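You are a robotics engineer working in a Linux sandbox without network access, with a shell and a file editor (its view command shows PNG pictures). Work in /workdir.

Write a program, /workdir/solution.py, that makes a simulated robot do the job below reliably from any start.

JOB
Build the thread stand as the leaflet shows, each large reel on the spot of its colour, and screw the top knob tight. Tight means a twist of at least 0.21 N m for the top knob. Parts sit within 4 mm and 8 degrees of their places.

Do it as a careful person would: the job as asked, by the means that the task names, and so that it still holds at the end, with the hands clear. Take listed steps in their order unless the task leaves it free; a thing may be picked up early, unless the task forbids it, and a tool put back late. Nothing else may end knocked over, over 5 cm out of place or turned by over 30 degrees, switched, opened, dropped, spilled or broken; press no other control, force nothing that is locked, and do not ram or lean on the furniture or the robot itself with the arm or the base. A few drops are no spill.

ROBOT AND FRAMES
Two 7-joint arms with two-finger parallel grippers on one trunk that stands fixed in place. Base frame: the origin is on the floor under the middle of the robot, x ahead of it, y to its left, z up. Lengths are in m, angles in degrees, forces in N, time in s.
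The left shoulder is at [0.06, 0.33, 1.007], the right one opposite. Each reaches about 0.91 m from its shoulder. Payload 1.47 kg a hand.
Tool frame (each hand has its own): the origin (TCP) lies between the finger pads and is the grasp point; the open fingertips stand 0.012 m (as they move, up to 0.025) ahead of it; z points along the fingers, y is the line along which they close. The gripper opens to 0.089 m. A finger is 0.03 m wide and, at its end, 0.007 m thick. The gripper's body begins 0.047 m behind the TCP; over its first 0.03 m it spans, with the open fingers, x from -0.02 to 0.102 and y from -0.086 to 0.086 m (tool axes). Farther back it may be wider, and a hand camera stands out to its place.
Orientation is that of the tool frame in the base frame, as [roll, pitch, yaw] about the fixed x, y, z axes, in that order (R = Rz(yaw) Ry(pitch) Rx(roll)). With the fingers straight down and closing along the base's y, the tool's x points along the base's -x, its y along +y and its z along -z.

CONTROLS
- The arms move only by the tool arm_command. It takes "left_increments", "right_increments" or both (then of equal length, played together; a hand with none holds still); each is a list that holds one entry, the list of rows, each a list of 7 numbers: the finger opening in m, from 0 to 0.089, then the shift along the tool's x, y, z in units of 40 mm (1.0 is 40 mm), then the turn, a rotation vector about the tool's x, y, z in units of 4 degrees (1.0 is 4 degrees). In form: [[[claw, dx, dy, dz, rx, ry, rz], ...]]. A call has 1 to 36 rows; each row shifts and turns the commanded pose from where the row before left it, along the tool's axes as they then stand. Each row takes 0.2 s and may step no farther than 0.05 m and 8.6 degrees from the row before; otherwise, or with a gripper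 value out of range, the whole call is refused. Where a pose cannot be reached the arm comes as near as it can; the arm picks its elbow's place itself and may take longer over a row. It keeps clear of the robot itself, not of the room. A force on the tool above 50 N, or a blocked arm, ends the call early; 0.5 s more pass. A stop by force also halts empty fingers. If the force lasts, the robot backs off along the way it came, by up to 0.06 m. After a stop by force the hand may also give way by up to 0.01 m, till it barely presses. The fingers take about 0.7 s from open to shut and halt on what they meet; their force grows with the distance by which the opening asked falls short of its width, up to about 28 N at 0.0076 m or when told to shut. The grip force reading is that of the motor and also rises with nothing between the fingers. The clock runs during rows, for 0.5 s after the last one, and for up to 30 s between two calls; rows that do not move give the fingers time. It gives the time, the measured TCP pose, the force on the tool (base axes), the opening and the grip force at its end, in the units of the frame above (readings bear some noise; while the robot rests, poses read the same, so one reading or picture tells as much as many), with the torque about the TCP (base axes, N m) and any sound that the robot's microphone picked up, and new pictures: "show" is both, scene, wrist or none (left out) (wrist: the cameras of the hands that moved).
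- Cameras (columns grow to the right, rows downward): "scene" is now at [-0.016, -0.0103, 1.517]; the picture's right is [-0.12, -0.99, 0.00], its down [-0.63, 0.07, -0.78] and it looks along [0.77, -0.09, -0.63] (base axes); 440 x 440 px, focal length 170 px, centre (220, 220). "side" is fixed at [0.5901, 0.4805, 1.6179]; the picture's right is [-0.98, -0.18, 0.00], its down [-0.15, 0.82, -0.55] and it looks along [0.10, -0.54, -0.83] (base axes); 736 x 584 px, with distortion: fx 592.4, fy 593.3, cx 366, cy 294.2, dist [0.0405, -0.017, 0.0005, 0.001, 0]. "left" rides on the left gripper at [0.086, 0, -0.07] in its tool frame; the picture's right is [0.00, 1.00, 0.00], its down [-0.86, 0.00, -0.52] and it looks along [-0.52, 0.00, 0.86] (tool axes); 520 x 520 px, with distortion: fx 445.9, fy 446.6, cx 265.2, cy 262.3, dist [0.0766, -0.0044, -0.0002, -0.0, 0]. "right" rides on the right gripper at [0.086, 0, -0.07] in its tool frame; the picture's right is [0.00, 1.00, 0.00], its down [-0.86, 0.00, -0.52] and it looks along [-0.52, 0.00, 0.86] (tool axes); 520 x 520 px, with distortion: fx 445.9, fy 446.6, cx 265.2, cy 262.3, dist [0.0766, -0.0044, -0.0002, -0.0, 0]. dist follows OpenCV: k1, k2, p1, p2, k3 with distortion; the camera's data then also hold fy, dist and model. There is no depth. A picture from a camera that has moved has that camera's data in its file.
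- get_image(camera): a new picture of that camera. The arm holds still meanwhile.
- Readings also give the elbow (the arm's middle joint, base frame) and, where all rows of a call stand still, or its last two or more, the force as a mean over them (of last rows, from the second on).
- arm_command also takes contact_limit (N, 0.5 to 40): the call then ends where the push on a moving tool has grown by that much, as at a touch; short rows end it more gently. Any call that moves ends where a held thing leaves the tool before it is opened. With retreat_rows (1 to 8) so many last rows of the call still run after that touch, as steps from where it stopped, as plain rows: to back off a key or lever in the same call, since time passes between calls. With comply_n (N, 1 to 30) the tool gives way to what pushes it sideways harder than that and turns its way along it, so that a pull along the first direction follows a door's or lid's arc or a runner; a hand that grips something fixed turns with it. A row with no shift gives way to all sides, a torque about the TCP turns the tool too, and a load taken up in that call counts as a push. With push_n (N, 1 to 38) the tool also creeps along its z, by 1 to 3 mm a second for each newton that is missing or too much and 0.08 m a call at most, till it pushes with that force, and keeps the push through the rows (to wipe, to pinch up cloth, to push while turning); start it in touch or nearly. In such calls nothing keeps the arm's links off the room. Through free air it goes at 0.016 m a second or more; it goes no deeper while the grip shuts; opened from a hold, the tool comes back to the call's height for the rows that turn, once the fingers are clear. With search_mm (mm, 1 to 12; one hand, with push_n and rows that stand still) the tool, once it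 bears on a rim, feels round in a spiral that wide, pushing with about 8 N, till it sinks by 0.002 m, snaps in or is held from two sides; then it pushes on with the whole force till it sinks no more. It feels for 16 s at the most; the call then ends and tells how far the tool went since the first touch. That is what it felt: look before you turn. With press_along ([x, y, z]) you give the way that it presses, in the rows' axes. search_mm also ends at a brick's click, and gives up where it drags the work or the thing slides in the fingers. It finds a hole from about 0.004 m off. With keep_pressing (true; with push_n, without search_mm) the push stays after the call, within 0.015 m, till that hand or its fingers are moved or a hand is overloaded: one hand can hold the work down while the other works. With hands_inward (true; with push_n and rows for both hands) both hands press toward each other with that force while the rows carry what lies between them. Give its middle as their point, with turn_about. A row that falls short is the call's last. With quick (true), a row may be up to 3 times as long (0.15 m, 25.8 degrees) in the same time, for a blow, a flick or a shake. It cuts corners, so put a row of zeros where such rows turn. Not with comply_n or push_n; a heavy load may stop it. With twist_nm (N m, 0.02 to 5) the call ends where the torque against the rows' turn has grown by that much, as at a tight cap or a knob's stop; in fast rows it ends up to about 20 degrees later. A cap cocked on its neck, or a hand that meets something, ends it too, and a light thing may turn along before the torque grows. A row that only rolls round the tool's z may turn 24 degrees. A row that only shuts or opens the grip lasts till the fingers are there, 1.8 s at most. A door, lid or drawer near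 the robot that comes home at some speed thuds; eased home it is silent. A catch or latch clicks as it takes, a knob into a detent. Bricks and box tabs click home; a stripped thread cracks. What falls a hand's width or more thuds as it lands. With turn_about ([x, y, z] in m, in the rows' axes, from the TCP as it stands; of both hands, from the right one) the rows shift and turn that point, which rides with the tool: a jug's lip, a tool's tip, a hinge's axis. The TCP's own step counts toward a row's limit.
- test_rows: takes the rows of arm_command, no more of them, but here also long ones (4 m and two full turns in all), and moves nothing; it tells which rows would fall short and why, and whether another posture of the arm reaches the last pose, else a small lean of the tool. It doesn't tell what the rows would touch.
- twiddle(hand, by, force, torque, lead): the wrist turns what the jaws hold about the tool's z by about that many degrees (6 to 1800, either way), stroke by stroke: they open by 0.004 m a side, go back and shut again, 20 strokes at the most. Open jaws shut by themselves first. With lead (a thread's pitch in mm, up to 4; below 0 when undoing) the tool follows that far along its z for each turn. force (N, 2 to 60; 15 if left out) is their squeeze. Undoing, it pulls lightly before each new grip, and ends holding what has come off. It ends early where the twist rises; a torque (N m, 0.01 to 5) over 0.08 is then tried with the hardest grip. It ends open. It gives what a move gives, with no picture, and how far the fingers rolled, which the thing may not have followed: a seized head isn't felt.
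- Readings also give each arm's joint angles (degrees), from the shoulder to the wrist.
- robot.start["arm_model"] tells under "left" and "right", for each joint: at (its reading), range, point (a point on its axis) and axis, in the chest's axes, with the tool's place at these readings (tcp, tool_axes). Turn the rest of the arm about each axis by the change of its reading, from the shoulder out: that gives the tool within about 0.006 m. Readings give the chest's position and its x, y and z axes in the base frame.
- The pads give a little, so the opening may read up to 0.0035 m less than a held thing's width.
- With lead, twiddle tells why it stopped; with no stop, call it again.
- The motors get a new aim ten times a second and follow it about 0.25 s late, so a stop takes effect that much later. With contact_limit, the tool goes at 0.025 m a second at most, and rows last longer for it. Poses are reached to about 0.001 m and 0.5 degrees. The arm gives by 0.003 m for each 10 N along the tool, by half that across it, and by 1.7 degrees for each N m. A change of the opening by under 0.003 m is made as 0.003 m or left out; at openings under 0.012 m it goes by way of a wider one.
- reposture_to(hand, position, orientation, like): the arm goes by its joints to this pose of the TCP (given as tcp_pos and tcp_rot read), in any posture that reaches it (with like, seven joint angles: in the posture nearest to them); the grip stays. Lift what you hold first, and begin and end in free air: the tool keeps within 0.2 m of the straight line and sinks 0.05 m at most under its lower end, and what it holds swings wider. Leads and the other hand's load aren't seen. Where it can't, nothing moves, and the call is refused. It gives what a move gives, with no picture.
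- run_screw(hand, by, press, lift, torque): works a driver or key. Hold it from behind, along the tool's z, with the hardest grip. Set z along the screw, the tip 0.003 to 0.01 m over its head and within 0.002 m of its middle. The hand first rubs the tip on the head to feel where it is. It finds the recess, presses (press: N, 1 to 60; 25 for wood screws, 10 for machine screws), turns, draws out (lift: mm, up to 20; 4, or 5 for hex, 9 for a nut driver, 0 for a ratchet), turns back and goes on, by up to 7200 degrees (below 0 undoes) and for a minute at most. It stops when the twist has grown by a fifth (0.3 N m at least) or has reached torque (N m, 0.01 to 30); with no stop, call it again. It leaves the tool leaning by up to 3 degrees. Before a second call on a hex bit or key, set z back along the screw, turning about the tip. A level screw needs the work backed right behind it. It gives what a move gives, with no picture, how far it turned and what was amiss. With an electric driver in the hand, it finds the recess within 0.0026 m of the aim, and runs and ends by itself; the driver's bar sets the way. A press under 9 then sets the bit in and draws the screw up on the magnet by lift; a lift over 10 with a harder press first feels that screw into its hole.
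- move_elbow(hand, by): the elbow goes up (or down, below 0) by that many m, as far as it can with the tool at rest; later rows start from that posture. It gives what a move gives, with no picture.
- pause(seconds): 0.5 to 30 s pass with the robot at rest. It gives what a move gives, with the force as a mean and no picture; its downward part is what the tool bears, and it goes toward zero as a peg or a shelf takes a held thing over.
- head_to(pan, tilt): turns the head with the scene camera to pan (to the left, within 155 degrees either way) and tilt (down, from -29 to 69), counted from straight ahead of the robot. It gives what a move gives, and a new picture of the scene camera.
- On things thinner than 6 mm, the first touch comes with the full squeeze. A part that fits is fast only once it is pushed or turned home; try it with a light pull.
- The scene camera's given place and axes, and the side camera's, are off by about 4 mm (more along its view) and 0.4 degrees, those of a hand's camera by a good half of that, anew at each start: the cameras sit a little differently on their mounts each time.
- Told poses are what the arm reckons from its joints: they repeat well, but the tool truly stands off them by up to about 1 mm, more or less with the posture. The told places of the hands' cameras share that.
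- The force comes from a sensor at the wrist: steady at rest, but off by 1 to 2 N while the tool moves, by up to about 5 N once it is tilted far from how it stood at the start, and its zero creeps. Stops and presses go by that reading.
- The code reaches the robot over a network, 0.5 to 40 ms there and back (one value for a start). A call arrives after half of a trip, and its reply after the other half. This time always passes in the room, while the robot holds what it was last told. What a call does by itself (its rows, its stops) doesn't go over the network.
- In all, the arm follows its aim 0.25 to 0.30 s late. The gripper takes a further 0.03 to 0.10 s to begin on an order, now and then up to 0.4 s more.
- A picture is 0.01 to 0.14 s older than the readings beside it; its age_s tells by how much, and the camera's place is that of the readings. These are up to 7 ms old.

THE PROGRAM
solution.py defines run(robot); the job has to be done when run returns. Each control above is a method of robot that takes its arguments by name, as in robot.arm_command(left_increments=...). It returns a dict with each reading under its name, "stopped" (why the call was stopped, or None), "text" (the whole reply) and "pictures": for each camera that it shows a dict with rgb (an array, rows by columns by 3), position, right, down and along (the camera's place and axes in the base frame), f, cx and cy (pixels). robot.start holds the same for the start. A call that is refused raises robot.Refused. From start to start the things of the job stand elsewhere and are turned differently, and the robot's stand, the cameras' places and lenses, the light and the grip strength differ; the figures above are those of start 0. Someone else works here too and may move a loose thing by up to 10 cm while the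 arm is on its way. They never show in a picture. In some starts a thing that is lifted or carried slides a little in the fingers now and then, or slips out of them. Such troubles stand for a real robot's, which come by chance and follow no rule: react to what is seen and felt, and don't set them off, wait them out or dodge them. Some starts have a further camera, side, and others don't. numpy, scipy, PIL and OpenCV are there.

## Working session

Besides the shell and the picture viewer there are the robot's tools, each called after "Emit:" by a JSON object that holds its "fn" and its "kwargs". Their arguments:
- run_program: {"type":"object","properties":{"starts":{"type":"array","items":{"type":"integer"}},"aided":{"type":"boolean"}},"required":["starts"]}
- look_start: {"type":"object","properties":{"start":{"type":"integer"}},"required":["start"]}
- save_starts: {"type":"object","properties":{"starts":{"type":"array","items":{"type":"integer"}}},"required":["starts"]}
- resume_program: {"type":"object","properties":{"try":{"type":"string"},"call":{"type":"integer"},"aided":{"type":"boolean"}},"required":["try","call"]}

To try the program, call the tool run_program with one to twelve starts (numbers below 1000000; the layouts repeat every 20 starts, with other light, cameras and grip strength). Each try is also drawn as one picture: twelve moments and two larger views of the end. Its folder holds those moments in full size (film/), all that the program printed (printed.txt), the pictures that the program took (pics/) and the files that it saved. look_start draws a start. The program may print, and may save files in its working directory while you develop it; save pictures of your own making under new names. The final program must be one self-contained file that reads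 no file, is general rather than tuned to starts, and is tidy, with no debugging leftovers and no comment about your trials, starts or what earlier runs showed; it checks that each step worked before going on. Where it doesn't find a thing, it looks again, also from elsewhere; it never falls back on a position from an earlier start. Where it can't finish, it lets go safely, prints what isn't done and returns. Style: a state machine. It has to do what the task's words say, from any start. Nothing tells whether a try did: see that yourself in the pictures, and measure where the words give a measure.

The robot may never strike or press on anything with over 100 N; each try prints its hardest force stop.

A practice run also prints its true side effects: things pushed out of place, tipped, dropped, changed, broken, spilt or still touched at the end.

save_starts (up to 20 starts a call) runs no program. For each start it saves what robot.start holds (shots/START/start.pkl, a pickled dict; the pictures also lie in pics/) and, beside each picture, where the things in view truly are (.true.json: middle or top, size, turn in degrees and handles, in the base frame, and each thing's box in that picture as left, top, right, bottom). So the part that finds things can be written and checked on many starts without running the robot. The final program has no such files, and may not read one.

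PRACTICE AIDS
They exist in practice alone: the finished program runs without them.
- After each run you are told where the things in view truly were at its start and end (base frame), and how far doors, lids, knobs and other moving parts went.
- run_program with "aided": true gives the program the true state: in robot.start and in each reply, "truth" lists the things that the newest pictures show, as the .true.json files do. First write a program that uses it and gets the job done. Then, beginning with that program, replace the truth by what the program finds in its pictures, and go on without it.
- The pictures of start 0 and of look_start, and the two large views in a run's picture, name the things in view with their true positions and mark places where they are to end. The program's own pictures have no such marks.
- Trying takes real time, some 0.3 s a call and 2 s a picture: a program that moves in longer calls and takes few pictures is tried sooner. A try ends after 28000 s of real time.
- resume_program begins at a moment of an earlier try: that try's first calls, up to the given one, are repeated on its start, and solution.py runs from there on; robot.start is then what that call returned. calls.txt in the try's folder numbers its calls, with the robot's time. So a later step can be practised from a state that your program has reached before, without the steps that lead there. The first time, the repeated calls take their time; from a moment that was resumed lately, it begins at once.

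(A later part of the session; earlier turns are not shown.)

```bash
cd /workdir && cat src/a_shapes.py
```

```text
"""Builds the thread stand of the leaflet with two arms.

The hand cameras find each part by fitting its known shape to the edges in a picture.  A planner picks
the arm, the grasp and a low route for it.  Above its peg or the post, the part in the fingers and its
target are measured in one picture, and the part is lowered by touch.  A state machine takes the
leaflet's steps in their order, checks each, and fetches again what was moved or has slipped.
"""
import itertools
from dataclasses import dataclass, field

import cv2
import numpy as np
from scipy.spatial.transform import Rotation

MM = 1e-3
UP = np.array([0.0, 0.0, 1.0])


# ---------------------------------------------------------------- geometry

def turn(axis, degrees):
    """Rotation matrix about the x, y or z axis."""
    c, s = np.cos(np.radians(degrees)), np.sin(np.radians(degrees))
    return np.array({'x': [[1, 0, 0], [0, c, -s], [0, s, c]],
                     'y': [[c, 0, s], [0, 1, 0], [-s, 0, c]],
                     'z': [[c, -s, 0], [s, c, 0], [0, 0, 1]]}[axis], float)


def unit(v):
    v = np.asarray(v, float)
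    return v / np.maximum(np.linalg.norm(v, axis=-1, keepdims=True), 1e-12)


def length(v):
    return float(np.linalg.norm(v))


def polar(radius, degrees):
    a = np.radians(degrees)
    return np.stack([radius * np.cos(a), radius * np.sin(a)], -1)


def bearing(v):
    return float(np.degrees(np.arctan2(v[1], v[0])))


def wrap(degrees, period=360.0):
    return (degrees + period / 2) % period - period / 2


def angle_between(a, b):
    return float(np.degrees(np.arccos(np.clip(unit(a) @ unit(b), -1, 1))))


def swing(a, b):
    """The least rotation that takes direction a to direction b."""
    return Rotation.from_rotvec(unit(np.cross(a, b)) * angle_between(a, b), degrees=True).as_matrix()


@dataclass
class Pose:
    p: np.ndarray
    R: np.ndarray = field(default_factory=lambda: np.eye(3))

    def __matmul__(self, other):
        return Pose(self.p + self.R @ other.p, self.R @ other.R)

    def inverse(self):
        return Pose(-self.R.T @ self.p, self.R.T)

    def carry(self, points):
        return np.asarray(points, float) @ self.R.T + self.p

    def shifted(self, by):
        return Pose(self.p + by, self.R)

    @property
    def axis(self):
        return self.R[:, 2]

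    @property
    def yaw(self):
        return bearing(self.R[:, 0])


# ---------------------------------------------------------------- the kit

COLOURS = {
    'felt': (95, 103, 122), 'white': (250, 243, 225), 'walnut': (110, 65, 35), 'wood': (220, 165, 110),
    'post': (185, 125, 75), 'birch': (240, 210, 160), 'steel': (235, 235, 235), 'brass': (240, 195, 85),
    'velvet': (160, 40, 42), 'cream': (245, 235, 212), 'finger': (45, 42, 38),
    'red': (225, 78, 72), 'yellow': (238, 208, 75), 'green': (92, 165, 80), 'blue': (92, 118, 200),
    'black': (88, 80, 76),
}
MATERIALS = list(COLOURS)
PALETTE = np.array(list(COLOURS.values()), float)
SPOT_COLOURS = ('red', 'yellow', 'green', 'blue', 'black')

BASE_RADIUS, BASE_TOP, BASE_PEG_TOP = 104 * MM, 24 * MM, 62 * MM
POST_HALF, POST_TOP, STUD_TOP = 6 * MM, 172 * MM, 186 * MM
TIER_TOP, TIER_PEG_TOP = 15 * MM, 46 * MM
SPOTS = {colour: polar(76 * MM, 180 + 72 * i) for i, colour in enumerate(SPOT_COLOURS)}
TIER_PEGS = [polar(47 * MM, 90 * i) for i in range(4)]


def turned(profile, material, at=(0.0, 0.0)):
    """Solids (x, y, z0, z1, r0, r1, is_box, material) from a profile of (z, radius) in mm."""
    return [(*at, z0 * MM, z1 * MM, r0 * MM, r1 * MM, 0, MATERIALS.index(material))
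            for (z0, r0), (z1, r1) in zip(profile, profile[1:])]


def block(z0, z1, half_x, half_y, material, at=(0.0, 0.0)):
    """A box as a solid; its two radii are its half widths."""
    return [(*at, z0, z1, half_x, half_y, 1, MATERIALS.index(material))]


def peg(foot, top, at):
    foot, top = foot / MM, top / MM
    return turned([(foot, 3), (top - 4, 3), (top, 1.6)], 'birch', at)


def label(z, inner, outer, material, at=(0.0, 0.0)):
    return [(*at, z, inner, outer, MATERIALS.index(material))]


class Shape:
    """Convex solids along z, less a through bore, with flat rings of paint on their top faces.

    face is the height of the outline that shows best from above, tell are the materials by whose colour it
    is known, period is the turn after which it looks the same, and the fingers take it by its width grip,
    down to depth under its height.
    """

    def __init__(self, solids, bore=0.0, square_bore=False, paint=(), tell=(), period=0,
                 height=0.0, face=0.0, grip=0.0, depth=0.0):
        self.solids = np.array(solids, float)
        self.bore, self.square_bore, self.paint, self.period = bore, square_bore, list(paint), period
        self.top = self.solids[:, 3].max()
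        self.height = height or self.top
        self.face = face or self.top
        self.radius = (np.hypot(*self.solids[:, :2].T) + self.solids[:, 4:6].max(1)).max()
        self.grip, self.depth = grip or 2 * self.radius, depth
        self.tell = [MATERIALS.index(m) for m in tell]
        self.middle = UP * (self.top + self.solids[:, 2].min()) / 2
        self.bound = np.hypot(self.radius * (1 + 0.42 * self.solids[:, 6].max()), self.top - self.middle[2])
        self.rims, self.pillars = self._rims(), self._pillars()

    def _pillars(self):
        """Upright cylinders (x, y, top, radius) that together hold the shape."""
        x, y, _, top, r0, r1, box, _ = self.solids.T
        pillars = np.unique(np.c_[x, y, top, np.where(box, np.hypot(r0, r1), np.maximum(r0, r1))], axis=0)
        return np.array([p for p in pillars if ((pillars[:, :2] == p[:2]) & (pillars[:, 2:] >= p[2:])).all(1).sum() == 1])

    def _rims(self):
        """Outlines (x, y, z, half width in x and in y, is_box) that do not depend on the point of view."""
        rims = [(x, y, z, *((r0, r1) if box else (r, r)), box)
                for x, y, z0, z1, r0, r1, box, _ in self.solids for z, r in ((z0, r0), (z1, r1))]
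        rims += [(x, y, z, r, r, 0) for x, y, z, inner, outer, _ in self.paint for r in (inner, outer) if r]
        if self.bore:
            rims += [(0, 0, z, self.bore, self.bore, self.square_bore) for z in (0, self.height)]
        return np.unique(np.round(rims, 6), axis=0)

    def outline(self, eye, step):
        """Points and tangents along all edges as seen from eye, the hidden ones included."""
        points, tangents = [], []

        def line(a, b):
            n = max(1, int(length(b - a) / step))
            points.append(a + (b - a) * ((np.arange(n) + 0.5) / n)[:, None])
            tangents.append(np.tile(unit(b - a), (n, 1)))

        corners = np.array([(1, 1), (-1, 1), (-1, -1), (1, -1), (1, 1)])
        for x, y, z, r, across, box in self.rims:
            if box:
                for a, b in zip(corners, corners[1:]):
                    line(np.r_[(x, y) + a * (r, across), z], np.r_[(x, y) + b * (r, across), z])
            else:
                a = np.linspace(0, 360, int(np.clip(2 * np.pi * r / step, 12, 160)), endpoint=False)
                points.append(np.c_[(x, y) + polar(r, a), np.full(len(a), z)])
                tangents.append(np.c_[polar(1, a + 90), np.zeros(len(a))])
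        for x, y, z0, z1, r0, r1, box, _ in self.solids:
            if box:
                for a in corners[:4]:
                    line(np.r_[(x, y) + a * (r0, r1), z0], np.r_[(x, y) + a * (r0, r1), z1])
                continue
            toward = eye[:2] - (x, y)
            graze = (r0 + (r1 - r0) * (eye[2] - z0) / (z1 - z0)) / max(length(toward), 1e-9)
            if abs(graze) < 1:
                for side in (-1, 1):
                    a = bearing(toward) + side * np.degrees(np.arccos(graze))
                    line(np.r_[(x, y) + polar(r0, a), z0], np.r_[(x, y) + polar(r1, a), z1])
        return np.concatenate(points), np.concatenate(tangents)

    @staticmethod
    def _passage(solids, eye, rays):
        """Where the rays enter and leave the side walls of each solid."""
        x, y, z0, z1, r0, r1, box = solids.T[:7, :, None]
        ox, oy, (dx, dy, dz) = eye[0] - x, eye[1] - y, rays.T
        slope = (r1 - r0) / (z1 - z0)
        radius = r0 + slope * (eye[2] - z0)
        a = dx * dx + dy * dy - (slope * dz) ** 2 + 1e-15
        b = ox * dx + oy * dy - slope * dz * radius
        root = b * b - a * (ox * ox + oy * oy - radius * radius)
        half = np.sqrt(np.maximum(root, 0))
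        enter, leave = (-b - half) / a, (-b + half) / a
        enter = np.where((a < 0) & (slope * dz < 0), -np.inf, np.where(root < 0, np.inf, enter))
        leave = np.where((a < 0) & (slope * dz > 0), np.inf, leave)
        if box.any():
            dx, dy = dx + 1e-12, dy + 1e-12
            span_x, span_y = r0 / np.abs(dx), r1 / np.abs(dy)
            enter = np.where(box, np.maximum(-ox / dx - span_x, -oy / dy - span_y), enter)
            leave = np.where(box, np.minimum(-ox / dx + span_x, -oy / dy + span_y), leave)
        return enter, leave

    def cast(self, eye, rays):
        """Depth, material and surface normal of what each ray meets first, and whether that is in the bore."""
        wall, leave = self._passage(self.solids, eye, rays)
        faces = (self.solids[:, 2:4].T[:, :, None] - eye[2]) / (rays[:, 2] + 1e-12)
        enter, leave = np.maximum(wall, faces.min(0)), np.minimum(leave, faces.max(0))
        in_bore = np.zeros(enter.shape, bool)
        if self.bore:
            bore = np.array([[0, 0, 0, 1, self.bore, self.bore, self.square_bore]], float)
            bore_in, bore_out = self._passage(bore, eye, rays)
            in_bore = (enter > bore_in) & (enter < bore_out)
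            enter = np.where(in_bore, bore_out, enter)
        enter = np.where((enter < leave) & (enter > 0), enter, np.inf)
        first = enter.argmin(0), np.arange(len(rays))
        depth, solid, in_bore = enter[first], self.solids[first[0]], in_bore[first]
        hit = eye + rays * np.minimum(depth, 9)[:, None]
        flat = ~in_bore & (depth > wall[first])
        lean = np.where(in_bore | (solid[:, 6] > 0), 0, (solid[:, 4] - solid[:, 5]) / (solid[:, 3] - solid[:, 2]))
        normal = unit(np.c_[unit(hit[:, :2] - solid[:, :2]) * np.where(in_bore, -1, 1)[:, None], lean])
        normal[flat] = -np.sign(rays[flat, 2:]) * UP
        material = solid[:, 7].astype(int)
        for x, y, z, inner, outer, paint in self.paint:
            r = np.hypot(hit[:, 0] - x, hit[:, 1] - y)
            material[flat & (np.abs(hit[:, 2] - z) < 1e-5) & (r > inner) & (r < outer)] = paint
        return depth, material, normal, in_bore


def reel_shape(radius, height, bore, depth, material):
    solids = (turned([(0, radius), (3, radius)], 'birch')
              + turned([(3, radius - 1.2), (height - 3, radius - 1.2)], material)
              + turned([(height - 3, radius), (height, radius - 0.2)], 'birch'))
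    paint = (label(height * MM, (bore + 1.15) * MM, (radius - 2.4) * MM, material)
             + label(height * MM, 0, (bore + 0.4) * MM, 'walnut'))
    return Shape(solids, bore * MM, paint=paint, tell=[material], depth=depth * MM)


SHAPES = {colour: reel_shape(18, 50, 4.4, 25, colour) for colour in SPOT_COLOURS}
SHAPES['small'] = reel_shape(14, 34, 3.9, 21, 'cream')
SHAPES['column'] = Shape(
    turned([(0, 15), (8, 15), (10, 13.5), (16, 15), (59, 15), (65, 13.5), (67, 15), (75, 15)], 'post'),
    9 * MM, tell=['post'], depth=30 * MM)
SHAPES['tier'] = Shape(
    turned([(0, 65.7), (15, 65.7)], 'wood') + turned([(15, 16.2), (38, 16.2)], 'wood')
    + [s for at in TIER_PEGS for s in peg(TIER_TOP, TIER_PEG_TOP, at)],
    6.3 * MM, square_bore=True, tell=['wood'], period=90, height=38 * MM, face=TIER_TOP, grip=33 * MM, depth=19 * MM)
SHAPES['cushion'] = Shape(
    turned([(0, 26), (10, 27)], 'wood')
    + turned([(10, 25), (17, 26.6), (23, 26.7), (29, 25.8), (35, 19)], 'velvet')
    + turned([(35, 13.6), (36, 13.6)], 'wood'), 9 * MM, tell=['velvet'], face=32.5 * MM, depth=31 * MM)
SHAPES['knob'] = Shape(
    turned([(0, 12.2), (2, 12.2)], 'brass') + turned([(2, 11.5), (5.7, 13.7), (18.3, 13.7), (21.5, 10.9)], 'brass'),
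    tell=['brass'], face=20 * MM, depth=16 * MM)
SHAPES['base'] = Shape(
    turned([(0, 104), (21.5, 104), (24, 101.5)], 'walnut')
    + [s for at in SPOTS.values() for s in peg(BASE_TOP, BASE_PEG_TOP, at)]
    + block(BASE_TOP, POST_TOP, POST_HALF, POST_HALF, 'post') + turned([(172, 3), (184, 3), (186, 2)], 'steel'),
    paint=label(BASE_TOP, 0, 100.5 * MM, 'white')
    + [ring for colour, at in SPOTS.items() for ring in label(BASE_TOP, 0, 22 * MM, colour, at)],
    tell=SPOT_COLOURS, period=360, face=BASE_TOP, grip=2 * POST_HALF, depth=75 * MM)
SHAPES['stud'] = Shape(turned([(185.9, 2), (186, 2)], 'steel'))
KIT = [*SPOT_COLOURS, 'column', 'tier', *['small'] * 4, 'cushion', 'knob']


@dataclass(eq=False)
class Thing:
    """A part, where it was last seen, and the seat on the stand that it has taken, if any."""
    kind: str
    pose: Pose
    seat: object = None

    @classmethod
    def resting(cls, kind, xy, level, R):
        """The part with its middle over xy, turned by R, as it rests on a top at this level."""
        shape, upright = SHAPES[kind], min(abs(R[2, 2]), 1)
        z = level + upright * shape.middle[2] + np.sqrt(1 - upright ** 2) * shape.radius
        return cls(kind, Pose(np.r_[xy, z] - R @ shape.middle, R))

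    @property
    def shape(self):
        return SHAPES[self.kind]

    @property
    def middle(self):
        return self.pose.carry(self.shape.middle)

    @property
    def tilt(self):
        return angle_between(self.pose.axis, UP)

    def flipped(self):
        R = self.pose.R @ turn('x', 180)
        return Thing(self.kind, Pose(self.middle - R @ self.shape.middle, R))

    def pillars(self):
        """Upright cylinders (x, y, top, radius) that together hold the part."""
        shape = self.shape
        if self.tilt < 10:
            return np.c_[self.pose.carry(shape.pillars[:, :3]), shape.pillars[:, 3]]
        spine = self.pose.carry(np.outer(np.linspace(0.1, 0.9, 4), UP * shape.top))
        bulge = shape.radius * np.sin(np.radians(self.tilt)) + 0.1 * shape.top * abs(self.pose.axis[2])
        return np.c_[spine + UP * bulge, np.full(len(spine), shape.radius)]

    def overlaps(self, other):
        """Whether the two would have to share the same room."""
        def cores(thing):
            return thing.pose.carry(np.outer(np.linspace(0.2, 0.8, 3), UP * thing.shape.face))
        apart = cores(self)[:, None] - cores(other)
        aside = np.hypot(apart[..., 0], apart[..., 1]) < 0.8 * (self.shape.radius + other.shape.radius)
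        return bool((aside & (np.abs(apart[..., 2]) < 0.13 * (self.shape.face + other.shape.face))).any())
```

```bash
cd /workdir && cat src/b_vision.py
```

```text
# ---------------------------------------------------------------- seeing

FINGER_OUTLINE = MM * np.array([
    [(12.5, 44.2, 10.6), (-11.5, 44.2, 10.6)], [(-13.85, 44.2, 6), (-13.85, 44.2, -13)],
    [(15.6, 51.8, 8), (15.6, 51.8, 2)], [(15.6, 47.5, 10.55), (15.6, 51.5, 10.55)]])


def fingertip(gap):
    """How far the fingertips stand ahead of the TCP at this opening."""
    return 25 * MM - 44 * MM * (1 - np.sqrt(1 - ((gap / 2 - 12 * MM) / (44 * MM)) ** 2))


def finger_shape(gap):
    """Both fingers, a little larger than life, as they hide things from the hand's camera."""
    tip, solids = fingertip(gap), []
    for side in (-1, 1):
        solids += block(tip - 70 * MM, tip + 3 * MM, 18.5 * MM, 10 * MM, 'finger', (0, side * (gap / 2 + 7.5 * MM)))
        solids += block(tip - 70 * MM, tip - 33 * MM, 17 * MM, 14 * MM, 'finger', (0, side * (gap / 2 + 22 * MM)))
    return Shape(solids)


def tint(rgb):
    """Colours in a form that depends little on the light."""
    total = rgb.sum(-1, keepdims=True) + 3
    return np.concatenate([rgb / total, 0.12 * np.log(total)], -1)


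@dataclass
class Edges:
    """The edge points of a shape that a picture should show."""
    points: np.ndarray
    normals: np.ndarray
    change: np.ndarray
    weight: np.ndarray
    bare: np.ndarray


@dataclass
class Fit:
    """A pose, the share of its visible edges that the picture bears out, and how much of it is in view."""
    pose: Pose
    score: float = 0.0
    support: int = 0
    in_view: float = 0.0

    @property
    def evidence(self):
        return self.support * (1 - 0.45 / max(self.score, 0.01))


class View:
    """One picture of a hand's camera, with the pose of that hand."""

    def __init__(self, picture, tool, gap, mount):
        self.tool, self.fingers = tool, finger_shape(gap)
        self.eye = np.array(picture['position'], float) + tool.R @ mount
        u, _, vt = np.linalg.svd(np.array([picture['right'], picture['down'], picture['along']], float))
        self.axes = u @ vt
        self.focal = np.array([picture['f'], picture.get('fy', picture['f'])], float)
        self.centre = np.array([picture['cx'], picture['cy']], float)
        self.k1, self.k2 = picture.get('dist', (0.0, 0.0))[:2]
        self.image = cv2.GaussianBlur(np.asarray(picture['rgb'], np.float32), (0, 0), 0.7)
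        self.size = np.array(self.image.shape[1::-1])
        self.slopes = self.gradients(self.image)

    def project(self, points):
        q = (np.asarray(points, float) - self.eye) @ self.axes.T
        n = q[..., :2] / np.maximum(q[..., 2:], 1e-3)
        r2 = np.minimum((n * n).sum(-1, keepdims=True), 2)
        return n * (1 + self.k1 * r2 + self.k2 * r2 * r2) * self.focal + self.centre

    def rays(self, pixels):
        n = seen = (np.asarray(pixels, float) - self.centre) / self.focal
        for _ in range(4):
            r2 = np.minimum((n * n).sum(-1, keepdims=True), 2)
            n = seen / (1 + self.k1 * r2 + self.k2 * r2 * r2)
        return unit(np.concatenate([n, np.ones_like(n[..., :1])], -1) @ self.axes)

    def on_plane(self, pixels, z):
        rays = self.rays(pixels)
        return self.eye + rays * (z - self.eye[2]) / np.minimum(rays[..., 2:], -0.2)

    def inside(self, pixels, border=3):
        return ((pixels > border) & (pixels < self.size - 1 - border)).all(-1)

    def scale(self, point):
        """Metres to the pixel at this point."""
        return length(point - self.eye) / self.focal[0]

    @staticmethod
    def gradients(image):
        return [cv2.Sobel(image, cv2.CV_32F, dx, 1 - dx, scale=1 / 8) for dx in (1, 0)]

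    @staticmethod
    def sample(image, pixels):
        grid = np.asarray(pixels, np.float32).reshape(len(pixels), -1, 2)
        return cv2.remap(image, grid, None, cv2.INTER_LINEAR).reshape(*pixels.shape[:-1], -1)

    def across(self, pose, points, tangents):
        """The pixels of these points of an outline, and the directions across it in the picture."""
        pixels = self.project(pose.carry(points))
        return pixels, unit(self.project(pose.carry(points + 1e-4 * tangents)) - pixels)[:, ::-1] * (1, -1)

    def render(self, pixels, things):
        """Depth, material and rough colour at these pixels, and the index of the thing there (-1 for none)."""
        rays = self.rays(pixels)
        depth, owner = np.full(len(rays), np.inf), np.full(len(rays), -1)
        material, light = np.zeros(len(rays), int), np.ones(len(rays))
        for i, (shape, pose) in enumerate([(t.shape, t.pose) for t in things] + [(self.fingers, self.tool)]):
            toward = pose.carry(shape.middle) - self.eye
            near = np.flatnonzero(toward @ toward - (rays @ toward) ** 2 < shape.bound ** 2)
            if len(near):
                d, m, normal, in_bore = shape.cast((self.eye - pose.p) @ pose.R, rays[near] @ pose.R)
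                front = d < depth[near]
                at = near[front]
                depth[at], material[at], owner[at] = d[front], m[front], i
                light[at] = (np.clip(0.48 + 0.56 * normal @ pose.R[2], 0.3, 1) * np.where(in_bore, 0.6, 1))[front]
        return depth, material, PALETTE[material] * light[:, None], owner

    def edges(self, thing, others, spacing):
        """The edges of thing that are not hidden, and their share of those that it would show alone."""
        pose, scale = thing.pose, self.scale(thing.middle)
        points, tangents = thing.shape.outline((self.eye - pose.p) @ pose.R, spacing * scale)
        pixels, normals = self.across(pose, points, tangents)
        distance = np.linalg.norm(pose.carry(points) - self.eye, axis=1)

        def shown(which, things):
            probes = np.concatenate([pixels[which] + side * normals[which] for side in (-0.7, 0.7)])
            depth, material, colour, owner = (a.reshape(2, len(which), *a.shape[1:]) for a in self.render(probes, things))
            own = (owner == 0) & (np.abs(depth - distance[which]) < 25 * scale + 2 * MM)
            clear = (depth > distance[which] - 2 * scale - 0.5 * MM).any(0) & (own | (depth > distance[which])).all(0)
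            change = colour[1] - colour[0]
            keep = own.any(0) & clear & (np.linalg.norm(change, axis=1) > 35)
            return which[keep], change[keep], ((owner < 0) | (material == MATERIALS.index('brass'))).any(0)[keep]

        alone = shown(np.arange(len(points)), [thing])[0]
        which, change, bare = shown(alone[self.inside(pixels[alone])], [thing, *others])
        weight = np.clip(np.linalg.norm(change, axis=1) / 120, 0.3, 1)
        return Edges(points[which], normals[which], unit(change), weight, bare), len(which) / max(len(alone), 1)

    def strength(self, edges, pixels):
        """How steeply the colour changes across each edge in the way expected, at several pixels for each."""
        right, down = (self.sample(slope, pixels) for slope in self.slopes)
        nx, ny = edges.normals.T[:, :, None, None]
        across, along = right * nx + down * ny, down * nx - right * ny
        signed = (across * edges.change[:, None]).sum(-1)
        signed = np.maximum(signed, 0.5 * np.linalg.norm(across, axis=-1) * edges.bare[:, None])
        return np.maximum(signed - 0.7 * np.linalg.norm(along, axis=-1), 0)

    def slide(self, thing, others, reach, yaw):
        """The pose of thing after the sideways shift within reach, and the turn within yaw, that suit the picture."""
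        edges, _ = self.edges(thing, others, 5)
        if len(edges.points) < 8:
            return thing.pose

        def merit(pixels):
            strength = self.strength(edges, pixels)
            return edges.weight @ (strength / (strength + 8))

        world = thing.pose.carry(edges.points)
        anchor, pixels = np.median(world, axis=0), self.project(world)
        radius = min(reach / self.scale(anchor) + 1, 150)
        steps = np.arange(-np.ceil(radius / 1.5), np.ceil(radius / 1.5) + 1) * 1.5
        shifts = np.stack(np.meshgrid(steps, steps), -1).reshape(-1, 2)
        shifts = shifts[np.linalg.norm(shifts, axis=1) <= radius]
        moves = self.on_plane(self.project(anchor) + shifts, anchor[2]) - anchor
        flow = np.stack([self.project(world + MM * d) - pixels for d in np.eye(3)[:2]], 1) / MM
        merits = np.concatenate([merit(pixels[:, None] + some[:, :2] @ flow)
                                 for some in np.array_split(moves, len(moves) // 1000 + 1)])
        pose = thing.pose.shifted(moves[np.argmax(merits * (1 - 0.1 * np.linalg.norm(shifts, axis=1) / radius))])
        if thing.shape.period or 45 < thing.tilt < 135:
            shares, middle = np.linspace(-1, 1, 21), pose.carry(thing.shape.middle)
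            poses = [Pose(middle, turn('z', share * yaw)) @ pose.shifted(-middle) for share in shares]
            merits = merit(np.stack([self.project(p.carry(edges.points)) for p in poses], 1))
            pose = poses[np.argmax(merits * (1 - 0.1 * np.abs(shares)))]
        return pose

    def offsets(self, edges, pose, window):
        """How far, in pixels, the nearest strong edge lies from each point, and its strength."""
        steps = np.arange(-window - 0.5, window + 0.6, 0.5)
        pixels = self.project(pose.carry(edges.points))
        strength = self.strength(edges, pixels[:, None] + steps[:, None] * edges.normals[:, None])
        before, here, after = strength[:, :-2], strength[:, 1:-1], strength[:, 2:]
        peaks = np.where((here >= before) & (here > after), here, 0)
        best = np.arange(len(pixels)), (np.sqrt(peaks) / (1 + (steps[1:-1] / window) ** 2)).argmax(1)
        bend = np.maximum(2 * here[best] - before[best] - after[best], 1e-6)
        return steps[1:-1][best[1]] + np.clip(0.25 * (after[best] - before[best]) / bend, -0.5, 0.5), peaks[best]

    def fit(self, thing, others, reach, leeway, windows=(4, 2.5, 1.5)):
        """Fits thing to the picture; leeway says how far it may be off in height (m), tilt and yaw (degrees)."""
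        height, tilt, yaw = leeway
        prior = 1 / np.array([0.02, 0.02, height, *np.radians([tilt, tilt, yaw])]) ** 2
        trial = Thing(thing.kind, self.slide(thing, others, reach, yaw) if reach else thing.pose)
        moved, pivot = np.zeros(6), UP * thing.shape.height
        for window in windows:
            edges, in_view = self.edges(trial, others, 4)
            if len(edges.points) < 12:
                return Fit(thing.pose)
            offset, strength = self.offsets(edges, trial.pose, window)
            world, centre = trial.pose.carry(edges.points), trial.pose.carry(pivot)
            pixels = self.project(world)
            push = np.stack([((self.project(world + 1e-5 * d) - pixels) * edges.normals).sum(1) for d in np.eye(3)], 1) / 1e-5
            jacobian = np.c_[push, np.cross(world - centre, push)]
            step = np.zeros(6)
            for spread in np.linspace(window / 2, window / 4, 4):
                weight = edges.weight * strength / (strength + 8) / (1 + ((offset - jacobian @ step) / spread) ** 2) ** 2
                step = np.linalg.solve(jacobian.T * weight @ jacobian + np.diag(prior), jacobian.T * weight @ offset - prior * moved)
            moved += step
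            R = Rotation.from_rotvec(step[3:]).as_matrix() @ trial.pose.R
            trial.pose = Pose(centre + step[:3] - R @ pivot, R)
        good = (strength > 3) & (np.abs(offset - jacobian @ step) < 0.9 + 0.15 * MM / self.scale(centre))
        return Fit(trial.pose, float(edges.weight @ good / edges.weight.sum()), int(good.sum()), in_view)

    def discolour(self, thing, others):
        """How far the colours by which thing is known are from those in the picture."""
        steps = np.linspace(-1, 1, 32) * thing.shape.bound / self.scale(thing.middle)
        pixels = self.project(thing.middle) + np.stack(np.meshgrid(steps, steps), -1).reshape(-1, 2)
        pixels = pixels[self.inside(pixels)]
        _, material, colour, owner = self.render(pixels, [thing, *others])
        telling = (owner == 0) & np.isin(material, thing.shape.tell)
        if telling.sum() < 5:
            return 0.1
        seen = self.sample(self.image, pixels[telling])
        return float(np.median(np.linalg.norm(tint(seen) - tint(colour[telling]), axis=1)))

    def is_flipped(self, thing, others):
        """Whether the part is the other way up than thing; a reel tells that by the label on its top."""
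        shape, toward = thing.shape, self.eye - thing.middle
        if not shape.paint:
            turned_over, as_is = (self.fit(t, others, 3 * MM, (2 * MM, 2, 5)) for t in (thing.flipped(), thing))
            return turned_over.evidence > 1.2 * as_is.evidence + 10
        top_shows = toward @ thing.pose.axis > 0
        end = UP * shape.top * top_shows
        if abs(unit(self.eye - thing.pose.carry(end)) @ thing.pose.axis) < 0.25:
            return False
        ring = np.c_[polar(1, np.arange(0, 360, 10)), np.zeros(36)]
        pixels = [self.project(thing.pose.carry(end + r * ring)) for r in (0.6 * shape.radius, shape.radius - 1.4 * MM)]
        inner, rim = (np.median(tint(self.sample(self.image, p))[:, :3], axis=0) for p in pixels)
        return (length(inner - rim) > 0.03) != top_shows

    def mount_error(self):
        """How far the camera sits off its told place, by the wide open fingers; None if they don't show well."""
        points = np.concatenate([np.linspace(a, b, 8) for a, b in FINGER_OUTLINE])
        tangents = np.repeat(unit(FINGER_OUTLINE[:, 1] - FINGER_OUTLINE[:, 0]), 8, axis=0)
        points, tangents = (np.r_[a, a * (1, -1, 1)] for a in (points, tangents))
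        pixels, normals = self.across(self.tool, points, tangents)
        on_finger = self.project(self.tool.carry(np.sign(points) * (0, 46 * MM, 0) + (0, 0, 3 * MM)))
        normals *= np.sign(((pixels - on_finger) * normals).sum(1, keepdims=True))
        edges = Edges(points, normals, unit(np.ones_like(points)), np.ones(len(points)), np.zeros(len(points)))
        best = np.zeros(3)
        for step, count in ((0.6 * MM, 14), (0.2 * MM, 4), (0.05 * MM, 4)):
            errors = best + step * np.array(list(itertools.product(range(-count, count + 1), repeat=3)))
            strength = self.strength(edges, self.project(self.tool.carry(points[:, None] - errors)))
            choice = (strength / (strength + 8)).sum(0).argmax()
            best = errors[choice]
        return best if (strength[:, choice] > 2).mean() > 0.7 else None


class Finder:
    """Looks for parts anywhere in a view."""
    UPRIGHT = [np.eye(3)]
    INVERTED = [turn('x', 180)]
    LYING = [turn('z', yaw) @ turn('y', 90) for yaw in range(0, 180, 15)]

    def __init__(self, view):
        self.view, self.maps = view, {}

    def edge_map(self, z):
        """The picture's edges as laid on the plane at z: the cells' places and size, and the edges' doubled angles."""
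        if z not in self.maps:
            view = self.view
            centre = view.on_plane(view.centre, z)
            cell = max(view.scale(centre), 0.6 * MM)
            corners = view.on_plane(np.array([(0, 0), (0, 1), (1, 0), (1, 1)]) * view.size, z)
            low, high = np.maximum(corners.min(0), centre - 330 * cell), np.minimum(corners.max(0), centre + 330 * cell)
            places = np.stack(np.meshgrid(np.arange(low[0], high[0], cell), np.arange(low[1], high[1], cell)), -1)
            pixels = view.project(np.dstack([places, np.full(places.shape[:2], z)]))
            gx, gy = view.gradients(view.sample(view.image, pixels))
            power = (gx * gx + gy * gy).sum(-1)
            weight = view.inside(pixels) / (power + 30)
            doubled = [cv2.GaussianBlur(a.sum(-1) * weight, (0, 0), 1) for a in (gy * gy - gx * gx, -2 * gx * gy)]
            self.maps = {z: (places, cell, doubled)}
        return self.maps[z]

    def likely(self, kind, level, R):
        """How well the outline of the part, resting at this level, matches at each place."""
        thing = Thing.resting(kind, (0, 0), level, R)
        shape, pose = thing.shape, thing.pose
        lying = abs(R[2, 2]) < 0.5
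        z = thing.middle[2] if lying else level + (shape.face if R[2, 2] > 0 else shape.top)
        places, cell, doubled = self.edge_map(round(z, 3))
        points, tangents = shape.outline(10 * R[2], cell)
        points, tangents = pose.carry(points), tangents @ R.T
        near = np.abs(points[:, 2] - z) < (0.8 * shape.radius if lying else 4 * MM)
        cells = np.round(points[near, :2] / cell).astype(int)
        half, (tx, ty) = np.abs(cells).max(), tangents[near, :2].T
        match = 0
        for image, values in zip(doubled, (tx * tx - ty * ty, 2 * tx * ty)):
            kernel = np.zeros((2 * half + 1, 2 * half + 1))
            np.add.at(kernel, (cells[:, 1] + half, cells[:, 0] + half), values / len(values))
            match = match + cv2.filter2D(image, -1, kernel, borderType=cv2.BORDER_CONSTANT)
        peaks = (match == cv2.dilate(match, np.ones((9, 9)))) & (match > 0.12)
        return [(m, xy, level, R) for m, xy in zip(match[peaks], places[peaks])]

    def guesses(self, kind, levels, postures, known, allowed, count):
        """The most likely poses of the part in room that is not yet taken."""
        peaks = [peak for level in levels for R in postures for peak in self.likely(kind, level, R)]
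        found = []
        for _, xy, level, R in sorted(peaks, key=lambda peak: -peak[0])[:400]:
            thing = Thing.resting(kind, xy, level, R)
            repeated = any(length(thing.middle - other.middle) < 10 * MM for other in found)
            if allowed(xy) and not repeated and not any(thing.overlaps(other) for other in known):
                found.append(thing)
                if len(found) == count:
                    break
        return found

    def prove(self, guess, known, leeway):
        """The guess fitted to the picture, with its evidence; None if the picture doesn't bear it out."""
        view, kinds = self.view, SPOT_COLOURS if guess.kind in SPOT_COLOURS else [guess.kind]
        guess = min((Thing(kind, guess.pose) for kind in kinds), key=lambda thing: view.discolour(thing, known))
        for reach in (10 * MM, 4 * MM):
            guess.pose = view.fit(guess, known, reach, leeway, (3,)).pose
        trials = [guess, guess.flipped()] if 45 < guess.tilt < 135 else [guess]
        if guess.shape.period:
            def merit(thing):
                return view.fit(thing, known, 0, leeway, (4,)).score - view.discolour(thing, known)
            turns = [turn('z', yaw) @ guess.pose.R for yaw in range(0, guess.shape.period, 6)]
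            trials = [max((Thing(guess.kind, Pose(guess.pose.p, R)) for R in turns), key=merit)]
        fit = max((view.fit(thing, known, 0, leeway) for thing in trials), key=lambda fit: fit.evidence)
        thing = Thing(guess.kind, fit.pose)
        if fit.score > 0.6 and fit.in_view > 0.45 and view.discolour(thing, known) < 0.17:
            return fit.evidence, thing
        return None

    def find(self, wanted, levels, postures, known, leeway, allowed=lambda xy: True):
        """Those of the wanted kinds of parts that rest in one of these postures on one of these levels."""
        wanted, proofs, found = list(wanted), [], []
        alike = [SPOT_COLOURS[0] if kind in SPOT_COLOURS else kind for kind in wanted]
        for kind in dict.fromkeys(alike):
            count = alike.count(kind) + (2 if SHAPES[kind].period else 6)
            proofs += [self.prove(guess, known, leeway)
                       for guess in self.guesses(kind, levels, postures, known, allowed, count)]
        for _, thing in sorted(filter(None, proofs), key=lambda proof: -proof[0]):
            if thing.kind in wanted and not any(thing.overlaps(other) for other in [*known, *found]):
                wanted.remove(thing.kind)
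                found.append(thing)
        return found
```

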